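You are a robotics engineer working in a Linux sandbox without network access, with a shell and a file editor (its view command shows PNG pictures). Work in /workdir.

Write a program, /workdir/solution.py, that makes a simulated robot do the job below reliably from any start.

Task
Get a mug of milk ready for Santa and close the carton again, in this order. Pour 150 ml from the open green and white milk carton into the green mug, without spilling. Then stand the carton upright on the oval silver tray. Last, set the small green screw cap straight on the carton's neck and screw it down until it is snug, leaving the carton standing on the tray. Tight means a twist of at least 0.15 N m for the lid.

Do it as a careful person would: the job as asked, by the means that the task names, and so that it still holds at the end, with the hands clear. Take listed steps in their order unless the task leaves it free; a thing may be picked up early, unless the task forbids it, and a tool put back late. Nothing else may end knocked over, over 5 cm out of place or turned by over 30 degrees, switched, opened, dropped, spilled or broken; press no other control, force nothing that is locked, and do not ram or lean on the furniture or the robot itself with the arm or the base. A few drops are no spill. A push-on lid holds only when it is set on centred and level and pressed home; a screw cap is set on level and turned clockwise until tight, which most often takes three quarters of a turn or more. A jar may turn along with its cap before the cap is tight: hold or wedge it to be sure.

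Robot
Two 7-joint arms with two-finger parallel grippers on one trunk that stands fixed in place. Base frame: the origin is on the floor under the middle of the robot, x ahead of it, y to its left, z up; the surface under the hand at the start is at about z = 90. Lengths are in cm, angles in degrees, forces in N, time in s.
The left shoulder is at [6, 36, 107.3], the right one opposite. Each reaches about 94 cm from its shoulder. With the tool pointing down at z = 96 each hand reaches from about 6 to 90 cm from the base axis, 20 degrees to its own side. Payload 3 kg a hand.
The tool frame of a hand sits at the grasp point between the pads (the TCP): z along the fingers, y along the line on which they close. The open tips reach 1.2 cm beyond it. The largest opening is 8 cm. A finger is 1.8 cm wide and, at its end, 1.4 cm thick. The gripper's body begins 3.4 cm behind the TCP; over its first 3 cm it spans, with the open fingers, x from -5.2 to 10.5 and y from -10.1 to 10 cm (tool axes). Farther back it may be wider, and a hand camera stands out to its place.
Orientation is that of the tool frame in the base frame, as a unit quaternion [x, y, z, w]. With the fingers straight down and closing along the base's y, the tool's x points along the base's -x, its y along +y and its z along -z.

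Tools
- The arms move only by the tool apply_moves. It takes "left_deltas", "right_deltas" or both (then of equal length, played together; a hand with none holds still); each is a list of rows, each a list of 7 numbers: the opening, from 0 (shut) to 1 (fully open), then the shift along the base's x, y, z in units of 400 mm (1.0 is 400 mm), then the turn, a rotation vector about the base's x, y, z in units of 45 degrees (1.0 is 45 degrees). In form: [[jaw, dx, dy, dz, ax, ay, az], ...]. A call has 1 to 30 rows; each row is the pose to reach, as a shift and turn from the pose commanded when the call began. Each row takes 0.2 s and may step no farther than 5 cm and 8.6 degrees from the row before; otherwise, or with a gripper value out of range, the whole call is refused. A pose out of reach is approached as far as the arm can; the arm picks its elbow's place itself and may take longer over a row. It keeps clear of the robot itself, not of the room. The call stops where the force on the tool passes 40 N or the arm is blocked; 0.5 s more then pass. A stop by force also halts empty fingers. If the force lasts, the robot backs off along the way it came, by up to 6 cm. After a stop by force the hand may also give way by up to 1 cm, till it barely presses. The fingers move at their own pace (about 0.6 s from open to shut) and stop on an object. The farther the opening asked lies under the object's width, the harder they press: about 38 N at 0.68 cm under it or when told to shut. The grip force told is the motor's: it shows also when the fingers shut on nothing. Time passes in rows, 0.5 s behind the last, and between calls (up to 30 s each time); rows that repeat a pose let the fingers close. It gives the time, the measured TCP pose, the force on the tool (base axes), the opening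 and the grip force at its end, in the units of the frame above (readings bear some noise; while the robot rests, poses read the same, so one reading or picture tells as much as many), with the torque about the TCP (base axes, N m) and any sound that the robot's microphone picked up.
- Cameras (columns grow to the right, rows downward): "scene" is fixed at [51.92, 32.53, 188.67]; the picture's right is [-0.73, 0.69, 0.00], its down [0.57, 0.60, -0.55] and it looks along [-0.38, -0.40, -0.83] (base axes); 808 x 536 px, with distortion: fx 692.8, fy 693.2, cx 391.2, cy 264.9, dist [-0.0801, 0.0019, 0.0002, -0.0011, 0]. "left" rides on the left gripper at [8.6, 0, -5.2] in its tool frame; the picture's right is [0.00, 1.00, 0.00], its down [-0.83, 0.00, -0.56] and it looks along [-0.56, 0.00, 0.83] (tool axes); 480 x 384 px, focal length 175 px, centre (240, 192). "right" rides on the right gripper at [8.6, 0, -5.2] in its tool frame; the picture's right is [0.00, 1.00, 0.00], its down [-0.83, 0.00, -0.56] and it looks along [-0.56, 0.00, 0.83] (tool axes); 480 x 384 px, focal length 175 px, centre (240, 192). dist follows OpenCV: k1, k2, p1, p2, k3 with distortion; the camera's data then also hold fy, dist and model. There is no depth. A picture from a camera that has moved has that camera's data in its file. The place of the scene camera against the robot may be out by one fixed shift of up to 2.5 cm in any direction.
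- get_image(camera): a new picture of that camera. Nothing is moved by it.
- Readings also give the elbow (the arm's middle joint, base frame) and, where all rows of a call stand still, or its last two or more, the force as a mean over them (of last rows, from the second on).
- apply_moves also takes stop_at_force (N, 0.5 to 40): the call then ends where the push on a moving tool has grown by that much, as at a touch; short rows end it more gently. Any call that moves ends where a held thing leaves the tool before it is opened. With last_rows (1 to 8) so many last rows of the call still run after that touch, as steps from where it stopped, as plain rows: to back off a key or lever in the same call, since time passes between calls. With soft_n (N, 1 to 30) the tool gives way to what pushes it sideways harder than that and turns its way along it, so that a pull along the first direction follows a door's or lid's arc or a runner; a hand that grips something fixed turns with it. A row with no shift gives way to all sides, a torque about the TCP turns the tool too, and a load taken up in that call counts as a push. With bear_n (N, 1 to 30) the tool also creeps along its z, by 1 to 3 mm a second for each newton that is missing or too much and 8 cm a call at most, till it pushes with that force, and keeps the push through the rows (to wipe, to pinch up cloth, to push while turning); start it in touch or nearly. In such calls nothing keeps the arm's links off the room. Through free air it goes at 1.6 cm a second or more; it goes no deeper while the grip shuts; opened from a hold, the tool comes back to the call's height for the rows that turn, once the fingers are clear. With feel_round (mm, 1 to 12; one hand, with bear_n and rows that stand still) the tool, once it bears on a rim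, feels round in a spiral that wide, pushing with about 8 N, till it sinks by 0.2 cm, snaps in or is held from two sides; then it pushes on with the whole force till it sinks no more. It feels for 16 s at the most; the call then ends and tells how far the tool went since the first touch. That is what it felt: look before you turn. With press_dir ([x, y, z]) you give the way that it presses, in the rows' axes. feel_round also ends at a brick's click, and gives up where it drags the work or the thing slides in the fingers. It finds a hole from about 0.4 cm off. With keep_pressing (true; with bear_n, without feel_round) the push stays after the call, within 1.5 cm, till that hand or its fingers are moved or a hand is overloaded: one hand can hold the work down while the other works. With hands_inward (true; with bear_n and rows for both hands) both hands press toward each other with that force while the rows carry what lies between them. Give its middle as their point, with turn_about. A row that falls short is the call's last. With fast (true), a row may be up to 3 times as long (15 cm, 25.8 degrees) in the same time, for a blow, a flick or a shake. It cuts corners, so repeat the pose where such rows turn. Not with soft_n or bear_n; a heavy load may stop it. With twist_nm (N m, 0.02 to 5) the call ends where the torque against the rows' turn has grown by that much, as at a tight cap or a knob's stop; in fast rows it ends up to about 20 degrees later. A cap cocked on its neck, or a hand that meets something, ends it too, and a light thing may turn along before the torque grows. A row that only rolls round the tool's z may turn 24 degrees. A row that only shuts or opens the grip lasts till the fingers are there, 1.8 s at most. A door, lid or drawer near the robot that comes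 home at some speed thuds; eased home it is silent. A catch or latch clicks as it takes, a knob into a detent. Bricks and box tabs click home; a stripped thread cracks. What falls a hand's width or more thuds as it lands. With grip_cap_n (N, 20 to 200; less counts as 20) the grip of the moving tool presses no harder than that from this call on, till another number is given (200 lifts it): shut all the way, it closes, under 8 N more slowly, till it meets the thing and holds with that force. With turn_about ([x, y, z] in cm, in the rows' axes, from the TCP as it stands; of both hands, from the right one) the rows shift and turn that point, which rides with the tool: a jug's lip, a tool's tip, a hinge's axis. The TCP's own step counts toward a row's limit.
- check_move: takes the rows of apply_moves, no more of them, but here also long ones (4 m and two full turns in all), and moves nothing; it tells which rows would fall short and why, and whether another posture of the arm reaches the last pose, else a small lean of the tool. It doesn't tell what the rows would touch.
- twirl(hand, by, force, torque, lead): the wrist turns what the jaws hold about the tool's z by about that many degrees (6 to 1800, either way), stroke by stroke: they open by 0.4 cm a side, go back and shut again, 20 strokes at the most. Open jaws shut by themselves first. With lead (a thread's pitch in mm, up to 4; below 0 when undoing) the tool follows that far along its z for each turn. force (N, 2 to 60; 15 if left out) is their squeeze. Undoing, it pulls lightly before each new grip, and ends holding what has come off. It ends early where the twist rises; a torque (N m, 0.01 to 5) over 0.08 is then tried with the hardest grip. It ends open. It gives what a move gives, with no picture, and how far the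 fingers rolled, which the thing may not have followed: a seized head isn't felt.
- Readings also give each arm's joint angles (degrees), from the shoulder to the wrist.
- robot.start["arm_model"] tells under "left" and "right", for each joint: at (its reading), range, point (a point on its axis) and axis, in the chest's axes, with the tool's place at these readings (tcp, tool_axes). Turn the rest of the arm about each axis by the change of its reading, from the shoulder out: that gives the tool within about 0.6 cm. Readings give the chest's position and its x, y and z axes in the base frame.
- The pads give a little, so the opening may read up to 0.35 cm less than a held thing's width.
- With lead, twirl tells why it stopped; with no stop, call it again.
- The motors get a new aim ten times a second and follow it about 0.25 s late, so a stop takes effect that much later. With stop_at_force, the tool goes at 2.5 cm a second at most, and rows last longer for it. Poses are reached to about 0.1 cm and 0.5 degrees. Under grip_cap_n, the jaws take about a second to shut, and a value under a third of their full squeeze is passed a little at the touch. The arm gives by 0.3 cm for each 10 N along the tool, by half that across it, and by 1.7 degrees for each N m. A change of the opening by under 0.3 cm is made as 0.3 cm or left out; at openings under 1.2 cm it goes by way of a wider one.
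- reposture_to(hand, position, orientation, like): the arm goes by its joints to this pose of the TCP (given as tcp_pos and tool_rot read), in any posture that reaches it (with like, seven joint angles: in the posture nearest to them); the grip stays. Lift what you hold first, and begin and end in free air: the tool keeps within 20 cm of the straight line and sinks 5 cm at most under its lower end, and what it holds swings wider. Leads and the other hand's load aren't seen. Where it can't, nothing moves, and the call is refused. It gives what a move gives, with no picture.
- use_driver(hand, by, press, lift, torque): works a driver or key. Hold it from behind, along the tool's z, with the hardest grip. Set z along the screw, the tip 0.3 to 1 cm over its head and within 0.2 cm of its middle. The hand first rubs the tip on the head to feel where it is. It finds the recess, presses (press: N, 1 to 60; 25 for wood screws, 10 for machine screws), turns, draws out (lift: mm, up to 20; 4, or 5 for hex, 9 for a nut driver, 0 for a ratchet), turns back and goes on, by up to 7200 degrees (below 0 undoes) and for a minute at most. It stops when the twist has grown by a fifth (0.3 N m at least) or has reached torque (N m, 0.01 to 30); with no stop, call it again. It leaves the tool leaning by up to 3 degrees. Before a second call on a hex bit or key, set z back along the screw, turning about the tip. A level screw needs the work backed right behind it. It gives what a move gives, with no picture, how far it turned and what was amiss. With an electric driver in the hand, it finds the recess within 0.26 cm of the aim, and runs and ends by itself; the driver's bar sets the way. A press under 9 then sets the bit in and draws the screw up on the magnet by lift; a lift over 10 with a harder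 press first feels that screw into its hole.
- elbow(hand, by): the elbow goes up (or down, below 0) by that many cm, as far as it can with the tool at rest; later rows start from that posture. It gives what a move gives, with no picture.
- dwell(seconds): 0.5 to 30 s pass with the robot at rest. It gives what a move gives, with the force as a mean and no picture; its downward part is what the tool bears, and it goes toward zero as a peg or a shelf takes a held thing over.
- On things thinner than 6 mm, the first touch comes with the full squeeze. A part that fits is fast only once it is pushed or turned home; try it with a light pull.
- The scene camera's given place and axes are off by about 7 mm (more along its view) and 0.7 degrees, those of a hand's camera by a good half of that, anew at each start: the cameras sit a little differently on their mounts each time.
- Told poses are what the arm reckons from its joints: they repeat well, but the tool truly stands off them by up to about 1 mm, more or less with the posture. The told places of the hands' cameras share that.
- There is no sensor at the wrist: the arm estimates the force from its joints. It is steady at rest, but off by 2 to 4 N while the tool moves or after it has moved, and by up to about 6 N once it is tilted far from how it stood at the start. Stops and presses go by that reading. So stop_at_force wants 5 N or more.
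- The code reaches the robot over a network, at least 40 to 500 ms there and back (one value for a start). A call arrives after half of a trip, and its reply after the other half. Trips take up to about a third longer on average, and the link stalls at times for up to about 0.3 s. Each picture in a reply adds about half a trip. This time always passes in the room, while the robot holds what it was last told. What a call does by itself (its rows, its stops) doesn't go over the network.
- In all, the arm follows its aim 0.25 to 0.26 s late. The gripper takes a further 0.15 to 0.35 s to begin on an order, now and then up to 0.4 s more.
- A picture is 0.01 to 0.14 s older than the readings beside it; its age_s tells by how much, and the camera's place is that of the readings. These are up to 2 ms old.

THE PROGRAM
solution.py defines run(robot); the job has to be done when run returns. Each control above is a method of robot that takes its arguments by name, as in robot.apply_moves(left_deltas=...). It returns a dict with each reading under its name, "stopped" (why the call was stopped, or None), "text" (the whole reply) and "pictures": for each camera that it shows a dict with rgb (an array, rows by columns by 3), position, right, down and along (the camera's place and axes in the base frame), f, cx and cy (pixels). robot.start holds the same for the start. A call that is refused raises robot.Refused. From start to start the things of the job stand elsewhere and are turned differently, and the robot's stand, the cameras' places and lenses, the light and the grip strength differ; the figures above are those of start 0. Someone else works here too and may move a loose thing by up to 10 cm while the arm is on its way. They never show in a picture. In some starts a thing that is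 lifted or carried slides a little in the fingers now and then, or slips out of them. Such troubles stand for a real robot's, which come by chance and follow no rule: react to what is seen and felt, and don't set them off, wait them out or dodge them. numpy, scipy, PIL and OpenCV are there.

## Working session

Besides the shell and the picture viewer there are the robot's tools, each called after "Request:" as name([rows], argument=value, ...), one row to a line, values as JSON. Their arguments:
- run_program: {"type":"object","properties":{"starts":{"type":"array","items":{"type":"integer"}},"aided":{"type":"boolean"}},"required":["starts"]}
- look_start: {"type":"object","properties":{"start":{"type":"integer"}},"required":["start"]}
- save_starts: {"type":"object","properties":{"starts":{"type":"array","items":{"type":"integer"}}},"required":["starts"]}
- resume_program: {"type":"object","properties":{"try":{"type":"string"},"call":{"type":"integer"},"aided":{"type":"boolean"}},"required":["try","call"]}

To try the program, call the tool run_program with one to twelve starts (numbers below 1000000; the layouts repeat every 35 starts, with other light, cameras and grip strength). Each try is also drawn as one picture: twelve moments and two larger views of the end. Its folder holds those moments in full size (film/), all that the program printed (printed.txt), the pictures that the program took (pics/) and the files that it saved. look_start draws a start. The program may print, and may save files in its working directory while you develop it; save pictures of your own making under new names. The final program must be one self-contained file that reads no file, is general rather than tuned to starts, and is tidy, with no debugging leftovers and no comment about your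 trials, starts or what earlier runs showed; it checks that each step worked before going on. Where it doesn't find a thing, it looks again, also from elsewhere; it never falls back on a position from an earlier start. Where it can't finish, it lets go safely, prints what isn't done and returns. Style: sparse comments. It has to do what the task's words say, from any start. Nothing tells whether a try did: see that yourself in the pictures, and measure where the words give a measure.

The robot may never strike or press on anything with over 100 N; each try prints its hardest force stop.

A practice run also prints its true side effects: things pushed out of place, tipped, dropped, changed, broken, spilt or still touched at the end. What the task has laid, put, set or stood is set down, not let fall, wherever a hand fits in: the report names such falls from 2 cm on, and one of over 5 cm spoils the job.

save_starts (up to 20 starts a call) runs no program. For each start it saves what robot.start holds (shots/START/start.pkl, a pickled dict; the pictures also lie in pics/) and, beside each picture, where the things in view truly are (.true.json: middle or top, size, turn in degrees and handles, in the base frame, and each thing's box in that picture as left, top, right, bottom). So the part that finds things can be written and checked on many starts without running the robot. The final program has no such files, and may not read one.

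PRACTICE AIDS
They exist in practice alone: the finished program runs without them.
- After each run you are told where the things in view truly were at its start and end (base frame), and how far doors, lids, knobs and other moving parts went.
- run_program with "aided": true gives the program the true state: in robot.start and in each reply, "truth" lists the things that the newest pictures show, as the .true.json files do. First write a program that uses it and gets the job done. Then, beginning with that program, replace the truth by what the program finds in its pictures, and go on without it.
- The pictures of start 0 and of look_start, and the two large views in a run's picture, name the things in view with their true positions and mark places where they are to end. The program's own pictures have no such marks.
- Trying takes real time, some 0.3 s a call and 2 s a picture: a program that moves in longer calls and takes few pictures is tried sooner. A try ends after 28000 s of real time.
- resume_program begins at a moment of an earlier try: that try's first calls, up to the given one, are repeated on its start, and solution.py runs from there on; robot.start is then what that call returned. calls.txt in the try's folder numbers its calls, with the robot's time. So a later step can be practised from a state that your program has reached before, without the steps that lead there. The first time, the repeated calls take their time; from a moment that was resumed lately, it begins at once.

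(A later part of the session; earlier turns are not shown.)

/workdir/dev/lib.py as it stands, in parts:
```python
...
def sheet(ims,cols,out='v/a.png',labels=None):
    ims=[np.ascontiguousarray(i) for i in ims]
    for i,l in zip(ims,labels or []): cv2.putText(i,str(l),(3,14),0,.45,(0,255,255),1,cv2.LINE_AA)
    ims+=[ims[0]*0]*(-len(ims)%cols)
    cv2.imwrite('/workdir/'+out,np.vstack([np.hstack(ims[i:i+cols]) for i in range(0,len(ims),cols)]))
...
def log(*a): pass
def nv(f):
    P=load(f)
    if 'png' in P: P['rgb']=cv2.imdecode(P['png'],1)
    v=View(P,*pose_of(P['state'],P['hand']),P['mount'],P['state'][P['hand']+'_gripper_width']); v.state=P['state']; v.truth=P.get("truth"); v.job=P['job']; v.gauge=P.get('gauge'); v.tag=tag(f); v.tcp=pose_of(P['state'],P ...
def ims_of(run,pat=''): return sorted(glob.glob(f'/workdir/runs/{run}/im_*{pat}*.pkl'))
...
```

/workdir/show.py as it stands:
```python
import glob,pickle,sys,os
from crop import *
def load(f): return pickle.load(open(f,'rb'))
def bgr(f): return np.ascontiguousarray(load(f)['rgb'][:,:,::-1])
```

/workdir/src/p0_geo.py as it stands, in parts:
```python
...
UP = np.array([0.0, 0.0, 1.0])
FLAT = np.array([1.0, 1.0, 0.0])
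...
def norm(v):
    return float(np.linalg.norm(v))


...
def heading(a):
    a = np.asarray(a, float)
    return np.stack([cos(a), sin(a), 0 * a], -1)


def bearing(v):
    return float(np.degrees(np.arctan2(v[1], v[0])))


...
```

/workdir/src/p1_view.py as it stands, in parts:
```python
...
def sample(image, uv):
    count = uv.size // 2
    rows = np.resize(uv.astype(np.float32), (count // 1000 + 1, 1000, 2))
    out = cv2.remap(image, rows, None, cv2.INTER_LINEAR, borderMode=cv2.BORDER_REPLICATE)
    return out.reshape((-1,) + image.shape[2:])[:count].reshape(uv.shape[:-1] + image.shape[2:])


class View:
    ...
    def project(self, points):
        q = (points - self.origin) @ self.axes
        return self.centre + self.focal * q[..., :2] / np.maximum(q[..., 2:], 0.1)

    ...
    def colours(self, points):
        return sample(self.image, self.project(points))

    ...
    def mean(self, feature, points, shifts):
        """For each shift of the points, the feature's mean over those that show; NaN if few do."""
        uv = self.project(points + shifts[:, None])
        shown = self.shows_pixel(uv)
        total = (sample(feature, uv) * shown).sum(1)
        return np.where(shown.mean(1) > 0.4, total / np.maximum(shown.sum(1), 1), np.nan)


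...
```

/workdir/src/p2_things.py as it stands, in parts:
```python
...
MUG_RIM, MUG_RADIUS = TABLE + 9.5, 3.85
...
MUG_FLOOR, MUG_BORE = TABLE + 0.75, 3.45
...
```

View /workdir/v/a.png

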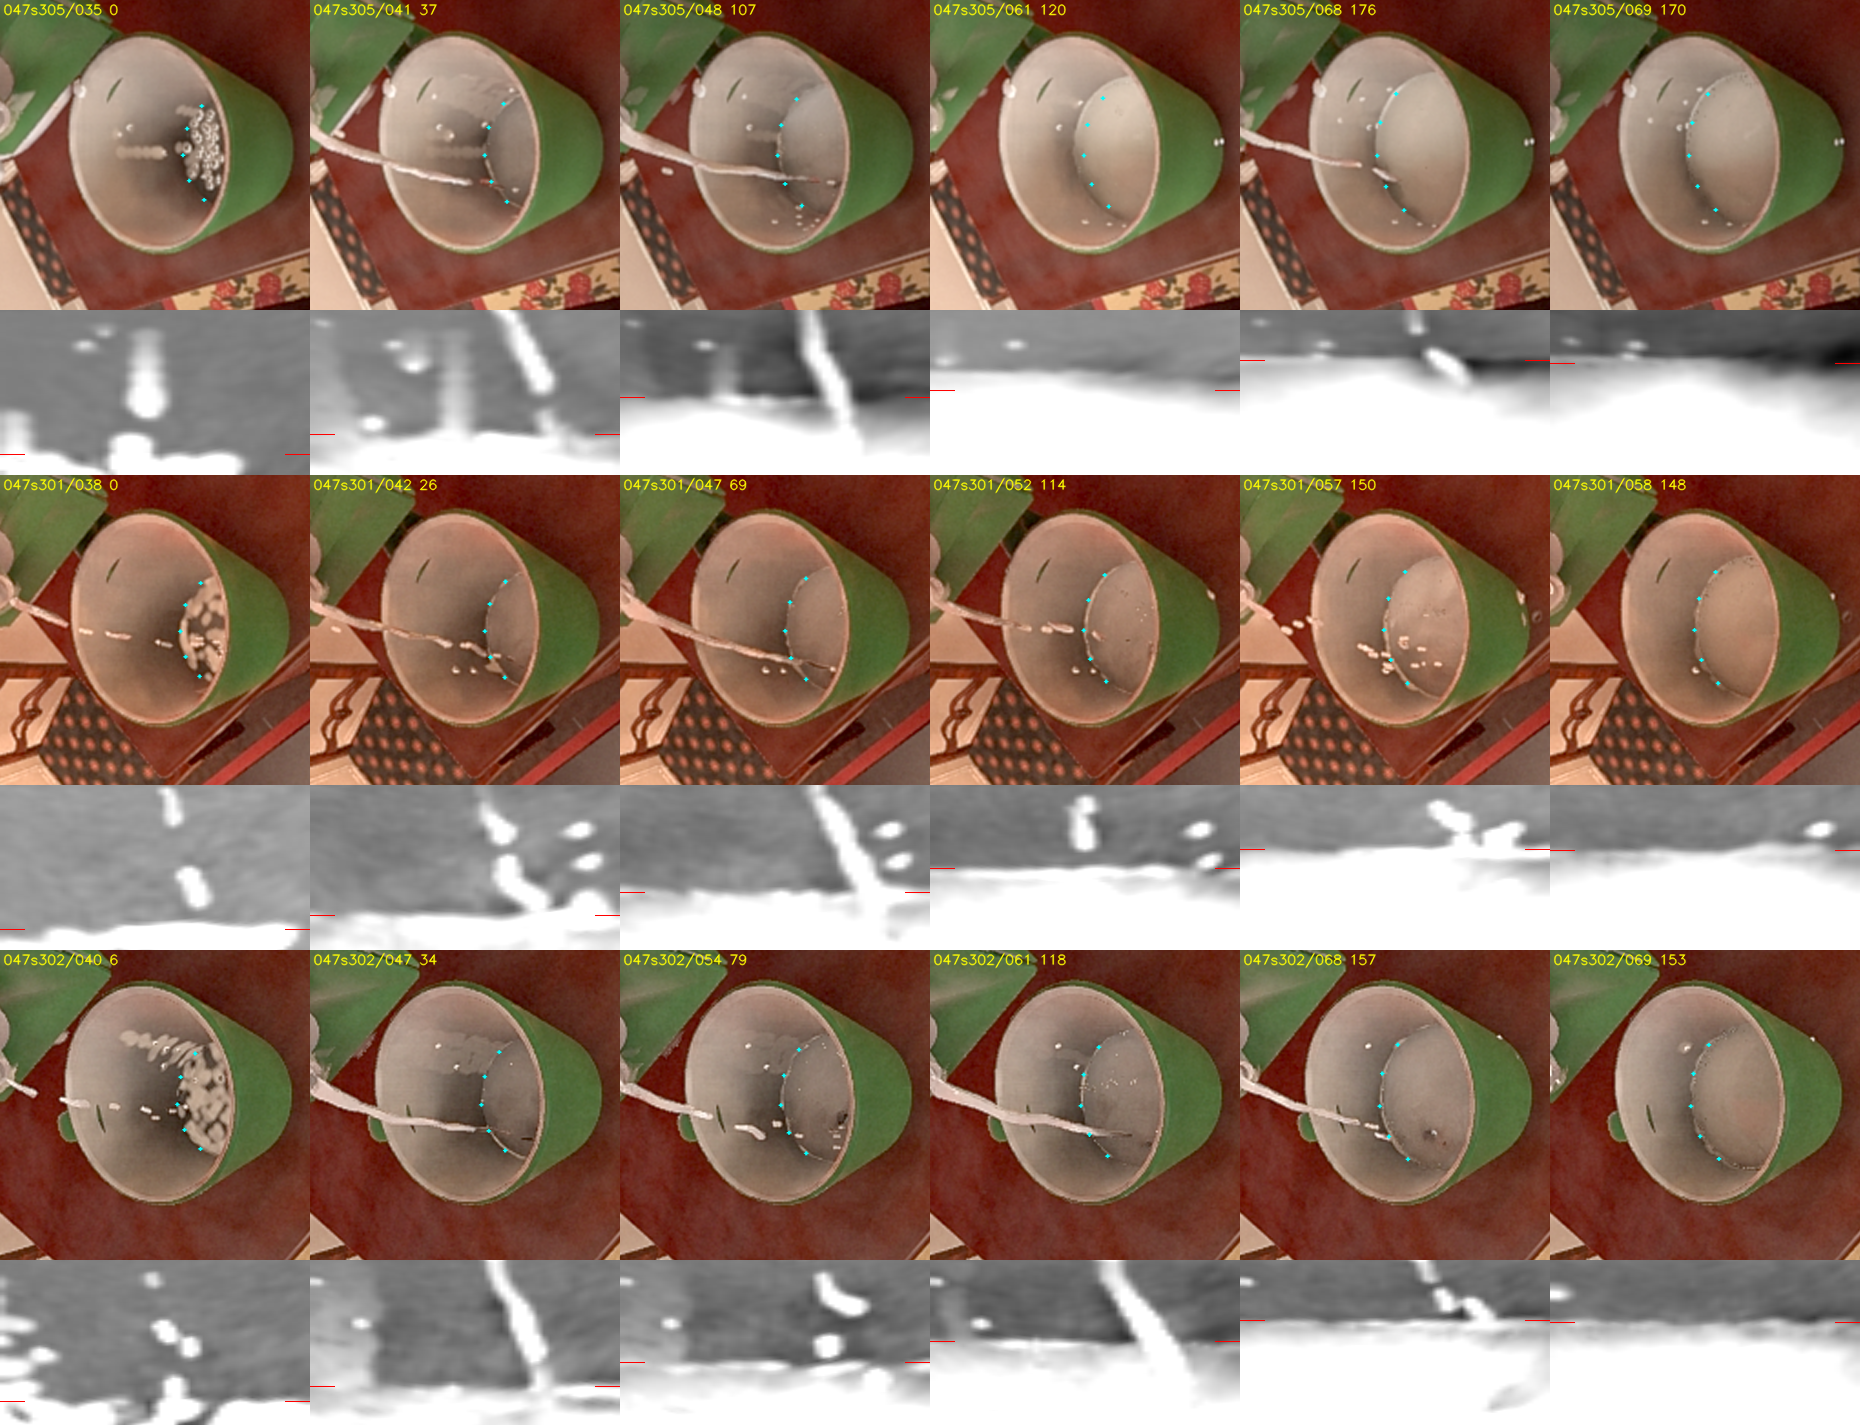

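```bash
cd /workdir/dev; cat > g1.py <<'E'
from lib import *
import pickle
runs=sorted(os.path.basename(d) for d in glob.glob('/workdir/runs/047_start*')+glob.glob('/workdir/runs/029_start*')+glob.glob('/workdir/runs/019_start*'))
H=np.arange(MUG_FLOOR-1.5,MUG_RIM-1.0,0.05)
out={}
for run in runs:
    fs=ims_of(run,'look_into_mug'); fr=[]
    for f in fs:
        v=nv(f)
        if not v.gauge or v.gauge.get('mug') is None: mug=v.job['mug']
        else: mug=v.gauge['mug']
        A=np.arange(-80,81,2)
        ring=mug*FLAT+MUG_BORE*heading(bearing(mug-v.origin)+A)
        wall=ring+H[:,None,None]*UP
        fr.append(dict(f=f,kind=os.path.basename(f)[7:].split('.')[0],t=v.state['time'],tilt=v.job['tilt'],col=v.colours(wall).astype(np.float16),raw=sample(v.picture['rgb'].astype(np.float32),v.project(wall)).astype(np.float16),px=norm(v.project(wall[40,40])-v.project(wall[60,40])),px2=norm(v.project(wall[100,40])-v.project(wall[120,40]))))
    out[run]=fr; print(run,len(fr),fr[0]['px'],fr[0]['px2'])
pickle.dump((H,out),open('/workdir/dev/walls.pkl','wb'))
E
python3 g1.py
cat > g2.py <<'E'
from lib import *
H,W=pickle.load(open('walls.pkl','rb'))
ims=[];lab=[]
for run,fr in W.items():
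    k=[i for i,f in enumerate(fr) if f['kind']=='run_milk'][0]
    if run in('047_start300','047_start308'): continue
    if run=='047_start303': k+=11
    e=np.log(fr[k-2]['col'].astype(np.float32).mean(2)+10)
    P=np.array([np.quantile((np.log(f['col'].astype(np.float32).mean(2)+10)-e)[:,15:-15],.35,axis=1) for f in fr[k-1:]])
    D=P[:,:-2]-P[:,2:]
    im=np.clip(128+D.T[::-1]*900,0,255).astype(np.uint8)
    im=cv2.cvtColor(cv2.resize(im,(440,im.shape[0]*2),interpolation=cv2.INTER_NEAREST),cv2.COLOR_GRAY2BGR)
    y=int((H[-2]-(MUG_FLOOR+150/np.pi/MUG_BORE**2))/.05*2); im[y,::4]=(0,0,255)
    ims.append(im); lab.append(run)
sheet(ims,4,labels=lab)
E
python3 g2.py
```

```text
019_start0 75 4.628054871286754 5.988603337336253
019_start13 61 4.5775541795799155 5.931656984559146
029_start113 41 4.8070784672155416 6.326493617134009
029_start117 49 4.643213772193862 6.075251155236501
029_start121 39 4.51265599575172 5.86711664132336
029_start127 56 4.722875819012593 6.168576136657512
047_start300 26 4.341537251265936 5.568343760920056
047_start301 43 4.567166488667034 5.936337552519726
047_start302 53 4.586269405605028 6.007987666949243
047_start303 46 4.75711645960188 6.205009401271389
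047_start304 47 4.759523700379895 6.2339308478021005
047_start305 54 4.688652543373614 6.113157461496861
047_start306 40 4.914632560731643 6.4954610021124175
047_start307 54 4.571017701061615 5.912142971867934
047_start308 26 4.766411364765164 6.24618464131054
047_start309 46 4.311789993352272 5.5308640914027425
047_start310 39 4.6916212363550605 6.104582352693859
047_start311 39 4.382951101895619 5.657839413942662
```

View /workdir/v/a.png

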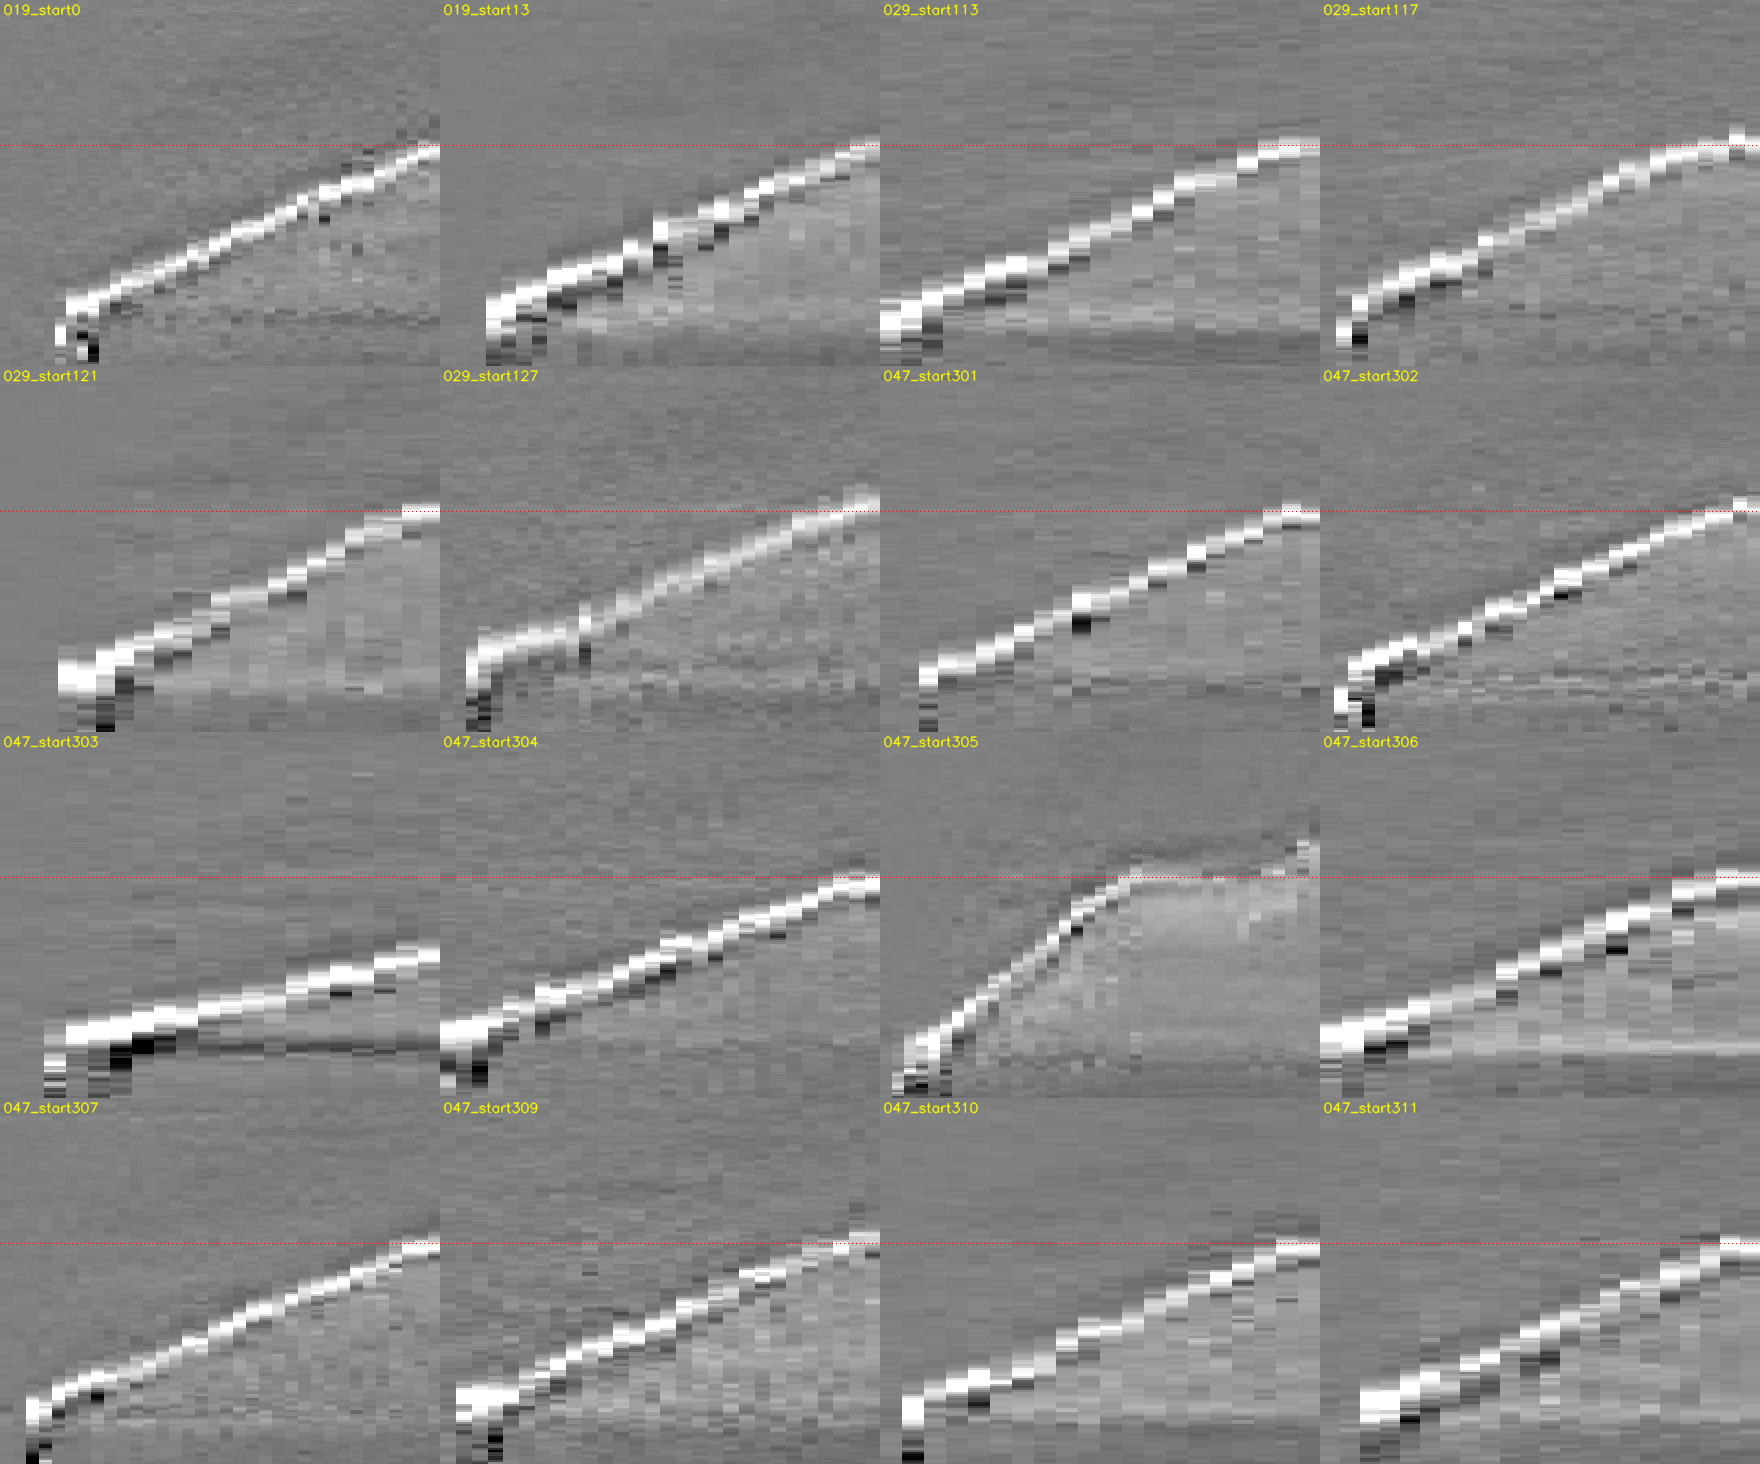

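```bash
cd /workdir/dev; cat > g3.py <<'E'
from lib import *
H,W=pickle.load(open('walls.pkl','rb'))
ims=[];lab=[]
for run,fr in W.items():
    if run in('047_start300','047_start308','047_start303'): continue
    k=[i for i,f in enumerate(fr) if f['kind']=='run_milk'][0]
    e=np.log(fr[k-2]['col'].astype(np.float32).mean(2)+10)
    for f in [f for f in fr if f['kind']=='fill_mug']:
        s=np.log(f['col'].astype(np.float32).mean(2)+10); G=s-e
        a=np.clip(255*(f['raw'].astype(np.float32)[::-1,:,::-1]/255)**.8,0,255).astype(np.uint8)
        D=np.zeros_like(G); D[2:-2]=G[:-4]-G[4:]
        b=cv2.cvtColor(np.clip(128+D[::-1]*500,0,255).astype(np.uint8),cv2.COLOR_GRAY2BGR)
        im=cv2.resize(np.hstack([a,b]),(324,370),interpolation=cv2.INTER_LINEAR)
        p=np.zeros((370,140,3),np.uint8); P=np.quantile(G[:,15:-15],.35,axis=1)
        cv2.polylines(p,[np.int32(np.c_[30+P*110,370-2*np.arange(len(P))])],False,(255,255,255))
        Q=np.median(D[:,15:-15],axis=1)
        cv2.polylines(p,[np.int32(np.c_[30+Q*350,370-2*np.arange(len(P))])],False,(0,255,255))
        im=np.hstack([im,p]); y=int((H[-1]-(MUG_FLOOR+150/np.pi/MUG_BORE**2))/.05*2); im[y,::6]=(0,0,255)
        ims.append(im); lab.append(run)
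sheet(ims,4,labels=lab)
E
python3 g3.py
```

```text
(no output)
```

View /workdir/v/a.png

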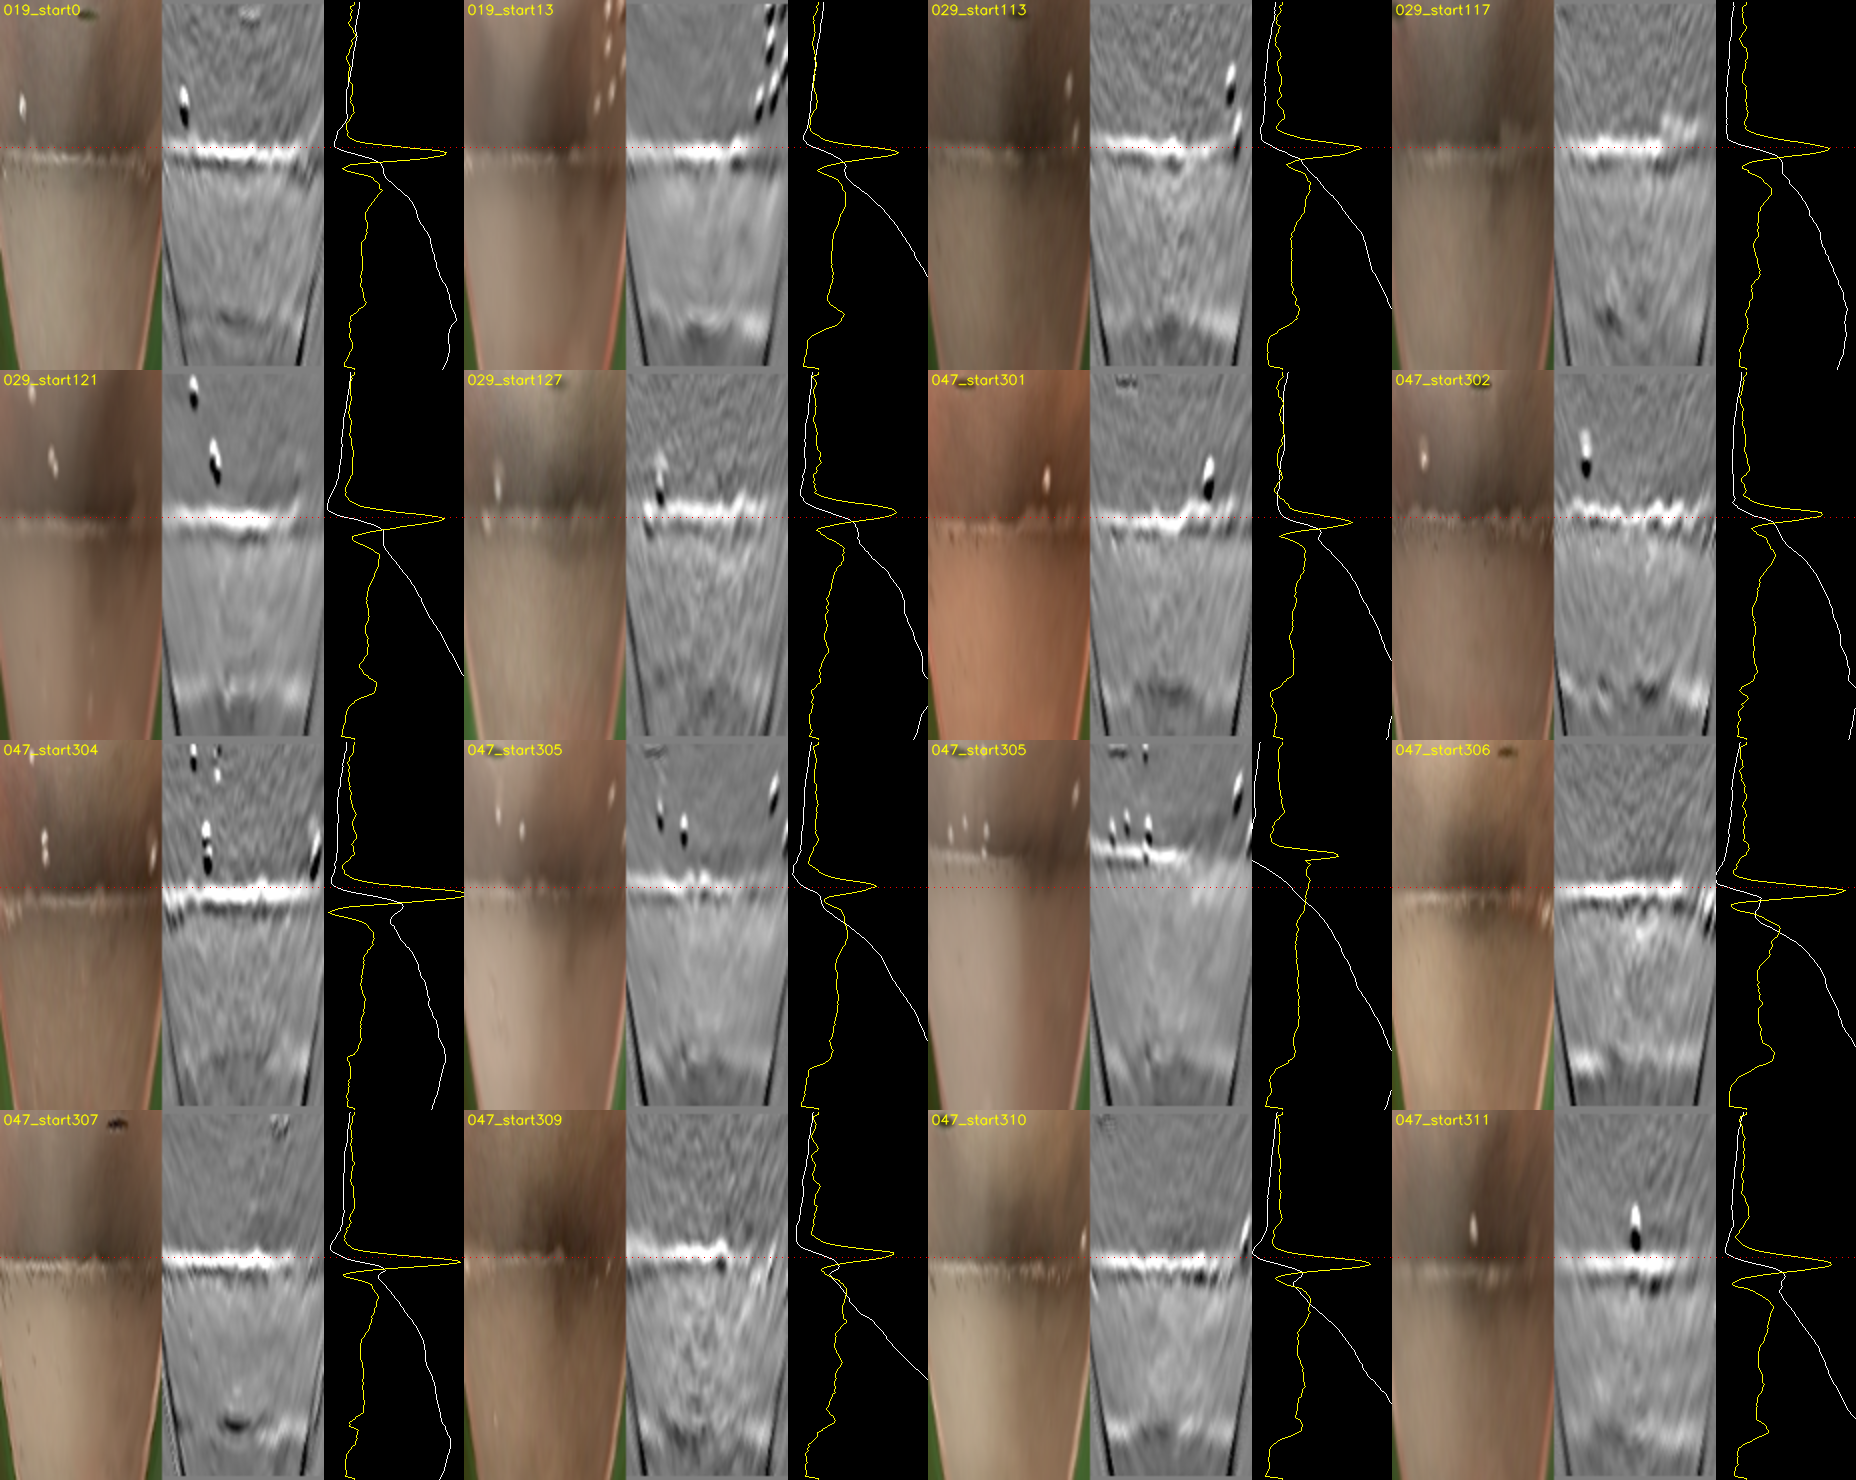

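```bash
cd /workdir; for f in src/e[1-9].py src/x1.py src/x2.py; do echo "== $f"; cat $f; done | cut -c1-220 | head -260; ls dev; cat runs/047_start301/printed.txt | tail -20
```

```text
== src/e1.py
def run(robot):
    b=Bot(robot); print(robot.start['truth']); T=truth(robot)
    print([m for m in dir(robot) if not m.startswith('_')])
    c=np.array(T['milk carton']['centre']); m=np.array(T['mug']['centre']); t=np.array(T['silver tray']['centre'])
    rep=b.go('left',[40,0,135],down(180)); print(rep['text']); print(rep.keys())
    P=b.look('left'); print(b.rep['text']); print(b.rep.keys())
    # straight down views
    b.go('left',*cam_pose(np.array([30,0,140.]),[30,0,90],[1,0,0])); b.look('left')
    b.go('left',*cam_pose(c*[1,1,0]+[0,0,128],c,[1,0,0])); b.look('left')
    b.go('left',*cam_pose(c*[1,1,0]+[-6,0,123],c+[0,0,11],[1,0,0])); b.look('left')
    b.go('left',*cam_pose(m*[1,1,0]+[0,0,125],m,[1,0,0])); b.look('left')
    b.go('left',*cam_pose(m*[1,1,0]+[0,0,113],m,[1,0,0])); b.look('left')
    b.go('left',*cam_pose(m*[1,1,0]+[-5,0,112],m+[0,0,3],[1,0,0])); b.look('left')
    b.go('left',*cam_pose(m*[1,1,0]+[-8,0,111],m+[0,0,3],[1,0,0])); b.look('left')
    b.go('left',[45,20,125],down(180)); b.look('left')
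    b.go('right',[40,-30,135],down(180)); b.look('right')
    b.go('right',*cam_pose(t*[1,1,0]+[0,8,135],t+[0,8,0],[1,0,0])); b.look('right')
    b.go('right',*cam_pose(t*[1,1,0]+[0,13,118],t+[0,13,0],[1,0,0])); b.look('right')
    b.look('scene')
    print(b.r.dwell(seconds=1)['text'])
== src/e2.py
def th(b,n):
    return [t for t in b.rep.get('truth',[]) if t['name']==n]
def run(robot):
    np.set_printoptions(precision=2,suppress=True,linewidth=200)
    b=Bot(robot); T=truth(robot)
    c=np.array(T['milk carton']['centre'])*[1,1,0]; m=np.array(T['mug']['centre'])*[1,1,0]; t=np.array(T['silver tray']['centre'])
    h=(T['milk carton']['yaw']+170)%90-170; d=heading(h); ZG=105.5
    b.go('left',c-10*d+125*UP,down(h))
    b.go('left',c-10*d+118*UP,frame(d,UP)); b.look('left')
    b.go('right',[35,-25,130],down(180))
    b.go('left',c-7*d+ZG*UP); b.look('left')
    b.go('left',c-0.6*d+ZG*UP,step=1.5); b.look('left')
    print(b.take(b.r.dwell(seconds=2))['text'])
    b.go('left',jaw=0,hold=4); b.look('left')
    b.go('left',c-0.6*d+(ZG+4)*UP,step=1); b.look('left'); print(b.rep['truth'])
    print(b.take(b.r.dwell(seconds=2))['text'])
    hp=-105; d=heading(hp); a=heading(hp-90)
    lipL=np.array([113.3-ZG,0,0.6])
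    def pose(tilt):
        s,cs=np.sin(np.radians(tilt)),np.cos(np.radians(tilt))
        ax=UP*cs+a*s; lo=a*cs-UP*s; R=frame(d,ax)
        foot=23.3*cs+2.55*s+93
        z=max(foot,99.5+1.2+2.55/max(s,.5)+3*cs/max(s,.5))
        lip=m-1.0*a+z*UP
        return lip-0.9*lo-R@lipL,R
    b.go('left',b.pose('left')[0]+9*UP)
    p,R=pose(0); p=p-4*a; p[2]=118
    b.go('left',p,R,step=2.5,turn=4)
    b.go('left',*pose(20),step=2,turn=4)
    b.go('left',*pose(40),step=2,turn=4)
    v=heading(60); eye=m-9*v+109*UP
    Rr=frame(v*np.sin(np.radians(35))-UP*np.cos(np.radians(35)),v)
    pr=eye-Rr@CAM
    b.go('right',pr-8*v+22*UP,down(140))
    b.go('right',pr-8*v+15*UP,Rr); b.look('right')
    b.go('right',pr,Rr); b.look('right'); b.look('scene')
    for tilt in (50,55,60,64,68,71,74,76,78):
        b.go('left',*pose(tilt),step=1,turn=1); b.look('right'); print(tilt,th(b,'mug'),th(b,'milk carton'))
        r=b.take(b.r.dwell(seconds=2)); print(r['left_mean force'],r['left_torque'],r.get('sound'))
    b.look('scene'); b.look('left')
== src/e3.py
def run(robot):
    np.set_printoptions(precision=2,suppress=True,linewidth=200)
    b=Bot(robot); T=truth(robot)
    m=np.array(T['mug']['centre'])*[1,1,0]
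    h=-140; d=heading(h)
    b.go('left',[30,5,130],down(h))
    b.go('left',[30,5,130],frame(d,UP))
    tgt=np.array([30,5,130.])-9*d
    side=heading(h+90)
    b.go('right',[40,-28,140],down(150))
    b.go('right',*cam_pose(tgt+28*side+0*UP,tgt-6*UP,-UP*1.0) if 0 else (np.array([44,-12,132.]),down(-40+360)),turn=6) if 0 else None
    b.go('right',[48,-14,135],down(240)); b.go('right',[48,-8,130],down(310)); b.look('right')
    b.go('right',[50,-8,123],frame(-UP+heading(130)*.3,heading(310))); b.look('right'); b.look('scene')
    b.go('right',[40,-30,140],down(240))
    # underside against the mug rim
    n=heading(h+90)
    for along,lat in ((5,9),(3,0),(6,-9),(14,0),(22,0)):
        p=m+along*d+lat*n
        b.go('left',p+112*UP)
        b.go('left',p+100*UP,step=.3,stop_at_force=6); print('TOUCH',along,lat,b.pose('left')[0][2]-99.5, b.last['left_torque'])
        b.go('left',p+112*UP)
== src/e4.py
def run(robot):
    np.set_printoptions(precision=2,suppress=True,linewidth=200)
    b=Bot(robot); T=truth(robot)
    c=np.array(T['milk carton']['centre'])*[1,1,0]; m=np.array(T['mug']['centre'])*[1,1,0]; t=np.array(T['silver tray']['centre'])
    h=(T['milk carton']['yaw']+170)%90-170; d=heading(h); ZG=105.5
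    b.go('left',c-10*d+125*UP,down(h))
    b.go('left',c-10*d+118*UP,frame(d,UP))
    b.go('right',[38,-28,135],down(240))
    b.go('left',c-7*d+ZG*UP); b.look('left')
    b.go('left',c-0.6*d+ZG*UP,step=1.5)
    b.go('left',jaw=0,hold=4); b.look('left')
    b.go('left',c-0.6*d+(ZG+3)*UP,step=1); b.look('left')
    hp=-100; d=heading(hp); a=heading(hp-90)
    lipL=np.array([113.3-ZG,0,0.6])
    def pose(tilt):
        s,cs=np.sin(np.radians(tilt)),np.cos(np.radians(tilt))
        ax=UP*cs+a*s; lo=a*cs-UP*s; R=frame(d,ax)
        z=max(23.3*cs+2.55*s+97,103.6)
        lip=m-(1.0+max(0,60-tilt)*.15)*a-0.8*d+z*UP
        return lip-0.9*lo-R@lipL,R
    b.go('left',b.pose('left')[0]+9*UP)
    p,R=pose(0); p[2]=117.5
    b.go('left',p,R,step=2.5,turn=4)
    b.go('left',*pose(30),step=2,turn=4)
    b.go('left',*pose(55),step=2,turn=4)
    v=heading(hp+160); eye=m-8*v+109.5*UP
    Rr=frame(v*np.sin(np.radians(20))-UP*np.cos(np.radians(20)),heading(hp+70))
    pr=eye-Rr@CAM
    b.go('right',pr-8*v+15*UP,Rr); b.look('right')
    b.go('right',pr,Rr); b.look('right'); b.look('scene')
    for tilt in (65,72,78,80,82,83,84,85,86,87,88):
        b.go('left',*pose(tilt),step=1,turn=1); b.look('right',f'right{tilt}');b.look('left',f'left{tilt}')
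        r=b.take(b.r.dwell(seconds=2)); print(tilt,r['left_mean force'],r['left_torque'],[l for l in r['text'].split('\n') if not l.startswith(('left_','right_','chest','time'))])
    b.look('scene'); b.look('right')
== src/e5.py
def run(robot):
    np.set_printoptions(precision=2,suppress=True,linewidth=200)
    b=Bot(robot); b.jaw['left']=0
    m=np.array([32.5,11.2,0]); ZG=105.5
    hp=-100; d=heading(hp); a=heading(hp-90)
    lipL=np.array([113.3-ZG,0,0.6])
    def pose(tilt):
        s,cs=np.sin(np.radians(tilt)),np.cos(np.radians(tilt))
        ax=UP*cs+a*s; lo=a*cs-UP*s; R=frame(d,ax)
        z=max(23.3*cs+2.55*s+97,103.6)
        lip=m-(1.0+max(0,60-tilt)*.15)*a-0.8*d+z*UP
        return lip-0.9*lo-R@lipL,R
    v=heading(hp+150); eye=m-8.5*v+110.5*UP
    x=heading(hp+60)
    Rr=frame(v*np.sin(np.radians(25))-UP*np.cos(np.radians(25))+.25*x,x)
    b.go('right',eye-Rr@CAM,Rr); b.look('right')
    for tilt in (89,90,91,92,93,94,95):
        b.go('left',*pose(tilt),step=1,turn=1); b.look('right',f'right{tilt}');b.look('left',f'left{tilt}')
        r=b.take(b.r.dwell(seconds=2)); print(tilt,r['left_mean force'],r['left_torque'],[l for l in r['text'].split('\n') if not l.startswith(('left_','right_','chest','time'))])
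    b.look('scene'); b.look('right')
== src/e6.py
def extra(r): print('   >>',r['stopped'],[l for l in r['text'].split('\n') if not l.startswith(('left_','right_','chest','time','head'))])
def th(b,n):
    return [t for t in b.rep.get('truth',[]) if t['name']==n]
def run(robot):
    np.set_printoptions(precision=2,suppress=True,linewidth=200)
    b=Bot(robot); T=truth(robot)
    c=np.array(T['milk carton']['centre'])*[1,1,0]; m=np.array(T['mug']['centre'])*[1,1,0]; t=np.array(T['silver tray']['centre'])*[1,1,0]
    h=(T['milk carton']['yaw']+170)%90-170; d=heading(h); ZG=105.5
    b.go('left',c-10*d+125*UP,down(h))
    b.go('left',c-10*d+118*UP,frame(d,UP))
    b.go('right',[45,-45,138],down(200))
    b.go('left',c-7*d+ZG*UP); b.look('left')
    b.go('left',c-0.6*d+ZG*UP,step=1.5)
    b.go('left',jaw=0,hold=4); b.look('left')
    b.go('left',c-0.6*d+(ZG+6)*UP,step=1.5)
    d=heading(-100); g=t+4*heading(100)
    b.go('left',g-0.6*d+(ZG+6)*UP,frame(d,UP),step=2.5,turn=4)
    b.go('left',g-0.6*d+(ZG+3)*UP,step=1)
    b.go('left',g-0.6*d+(ZG-.5)*UP,step=.25,stop_at_force=8); b.look('left'); print(th(b,'milk carton'),th(b,'silver tray'),b.pose('left')[0])
    b.go('left',jaw=1,hold=4); b.look('left'); print(th(b,'milk carton'))
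    p,R=b.pose('left')
    b.go('left',p-7*d,step=1.5); b.look('left'); print(th(b,'milk carton'))
    C=th(b,'milk carton')[0]; top=C['foot_top_z'][1]; g=np.array(C['centre'])*[1,1,0]
    b.go('left',[42,3,116],frame(heading(-110),UP))
    b.go('right',[32,-18,128],down(220)); b.look('right'); print(th(b,'lid'))
    k=np.array(th(b,'lid')[0]['centre'])*[1,1,0]
    b.go('right',k+120*UP,down(270),jaw=.6); b.look('right')
    b.go('right',k+96*UP); b.look('right')
    b.go('right',k+91.5*UP,step=1); b.look('right')
    b.go('right',jaw=0,hold=5,grip_cap_n=20); b.look('right')
    b.go('right',k+96*UP,step=1); b.look('right'); print(th(b,'lid'))
    b.go('right',k+(top+6)*UP)
    b.go('right',g+(top+6)*UP); b.look('right')
    ZH=top-9.3
    b.go('left',g-9*d+(ZH+3)*UP,frame(d,UP))
    b.go('left',g-7*d+ZH*UP); b.look('left')
    b.go('left',g-0.6*d+ZH*UP,step=1.5)
    b.go('left',jaw=0,hold=4); b.look('left'); print(th(b,'milk carton'))
    g=np.array(th(b,'milk carton')[0]['centre'])*[1,1,0]
    b.go('right',g+(top+2.2)*UP,step=1); b.look('right'); b.look('left'); b.look('scene')
    extra(b.go('right',g+(top)*UP,step=.15,stop_at_force=6)); b.look('right'); b.look('left'); print(th(b,'lid'),b.pose('right')[0],top)
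== src/e7.py
def extra(r): print('   >>',r['stopped'],{k:v for k,v in r.items() if not k.startswith(('left_','right_','chest','time','head','text','truth','pictures','stopped'))},[l for l in r['text'].split('\n') if not l.startswith(
def th(b,n):
    return [t for t in b.rep.get('truth',[]) if t['name']==n]
def run(robot):
    np.set_printoptions(precision=2,suppress=True,linewidth=200)
    b=Bot(robot); b.jaw={'left':0,'right':0}
    for i in range(7):
        r=b.take(b.r.twirl(hand='right',by=180,force=15,torque=0.2,lead=3)); extra(r); print(r['time'],b.pose('right')[0],b.q('right'),r['right_torque'],r['right_contact_force'],r['right_gripper_width'])
        b.look('left'); print(th(b,'lid'),th(b,'milk carton'))
    b.look('right')
== src/e8.py
def extra(r): print('   >>',r['stopped'],{k:v for k,v in r.items() if not k.startswith(('left_','right_','chest','time','head','text','truth','pictures','stopped'))},[l for l in r['text'].split('\n') if not l.startswith(
def th(b,n):
    return [t for t in b.rep.get('truth',[]) if t['name']==n]
def run(robot):
    np.set_printoptions(precision=2,suppress=True,linewidth=200)
    b=Bot(robot); b.jaw={'left':0,'right':0}
    g=b.pose('right')[0]*[1,1,0]; top=115.2
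    for off in ((0.1,-.25),(-.3,0),(0,.35)):
        o=np.array([*off,0])
        b.go('right',g+o+(top+2.0)*UP,step=.5)
        b.go('right',g+o+(top+.3)*UP,step=.1,stop_at_force=6)
        extra(b.go('right',hold=3,bear_n=8,feel_round=5))
        b.look('left'); print('OFF',off,b.pose('right')[0]-g-top*UP,th(b,'lid'),th(b,'milk carton'))
        extra(b.go('right',b.pose('right')[0]+1*UP,step=.2))
        b.look('left'); print(th(b,'lid'))
== src/e9.py
def chk(b,h,poses):
    p0,R0=b.pose(h); rows=[[1.,*((p-p0)/40),*(rvec(R@R0.T)/45)] for p,R in poses]
    r=b.r.check_move(**{h+'_deltas':[[float(x) for x in r] for r in rows]})
    print('   CHK',{k:v for k,v in r.items() if k not in('truth','pictures','text')},repr(r['text']))
def run(robot):
    np.set_printoptions(precision=2,suppress=True,linewidth=200)
    b=Bot(robot)
    b.go('left',[45,10,135],down(180))
    for c,h in (((26.8,-5.6),-74),((26.8,-5.6),-164),((24,-1),-65),((24,-1),-155),((35.6,10.3),-72),((35.6,10.3),-162),((28,10),-70),((28,10),-160)):
        c=np.array([*c,0]); d=heading(h); print(c,h)
        chk(b,'left',[(c-10*d+127*UP,down(h)),(c-10*d+120*UP,frame(d,UP)),(c-7*d+105.5*UP,frame(d,UP)),(c+105.5*UP,frame(d,UP)),(c+118*UP,frame(d,UP))])
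    b.go('left',[45,25,135],down(180))
    b.go('right',[32,-18,135],down(230))
    for k in ((26,-23),(23,-23),(22,-28)):
        k=np.array([*k,0])
        for lean in (0,15):
            R=rotv([-lean,0,0])@down(270); print(k,lean,R[:,2])
            chk(b,'right',[(k+120*UP,R),(k+96*UP,R),(k+91.5*UP,R)])
== src/x1.py
def run(robot):
    j = resumed(robot, '031_start155', 20); R = j.right
    p = R.place + np.array([0, 5, 0]); 
    for op in (5, 2.7):
        R.move(p); R.grip(op); R.move(p * FLAT + 92.2 * UP)
        f0 = np.array(j.readings['right_contact_force'])
        for z in (91.6, 91.5, 91.4, 91.3, 91.2, 91.1, 91.0):
            R.play([(p * FLAT + z * UP, R.axes)] * 3)
            print(op, z, R.place, np.array(j.readings['right_contact_force']) - f0)
    R.move(p)
== src/x2.py
def run(robot):
    cases = {(212.9): ('029_start121', 64), 101.2: ('031_start183', 20), 146.3: ('033_start121', 23), 109.8: ('033_start183', 21), 140.4: ('033_start2', 24), 131.6: ('025_start2', 28), 136.7: ('034_start17', 23)}
    t = min(cases, key=lambda t: abs(t - robot.start['time']))
    j = resumed(robot, *cases[t]); R = j.right; print(cases[t], t, robot.start['time'])
    R.move(j.cap + 2 * UP, pointing_down(j.cap_turn)); R.move(j.cap + 1.33 * UP, step=.3)
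    R.grip(0, grip_cap_n=20); print('grip', R.opening, j.readings['right_gripper_force'], R.place, j.readings['right_contact_force'])
    j.held_cap = (j.cap - R.place) @ R.axes
    def st(): print(j.readings['time'], R.opening, j.readings['right_gripper_force'], end='; ')
    try:
        R.look()
        j.move_cap(j.cap + 4 * UP, step=1); st()
        j.move_cap(j.cap * FLAT + (j.carton.place[2] + 11) * UP); st()
        j.move_cap(j.cap_foot(), pointing_down(CAP_HEADING)); st()
        j.move_cap(j.carton.place + 11 * UP); st(); R.look()
        print(R.place, _T.get('lid'))
    except Trouble as e:
        print(repr(e)); st()
finger.pkl
fsfm.py
g1.py
g2.py
g3.py
gf.py
layouts.pkl
lg.sh
lib.py
pl.py
res.py
t.py
t2.py
t3.py
t4.py
t5.py
t6.py
t7.py
t8.py
v0.py
walls.pkl
The mug holds about 148 ml.
Done.
```

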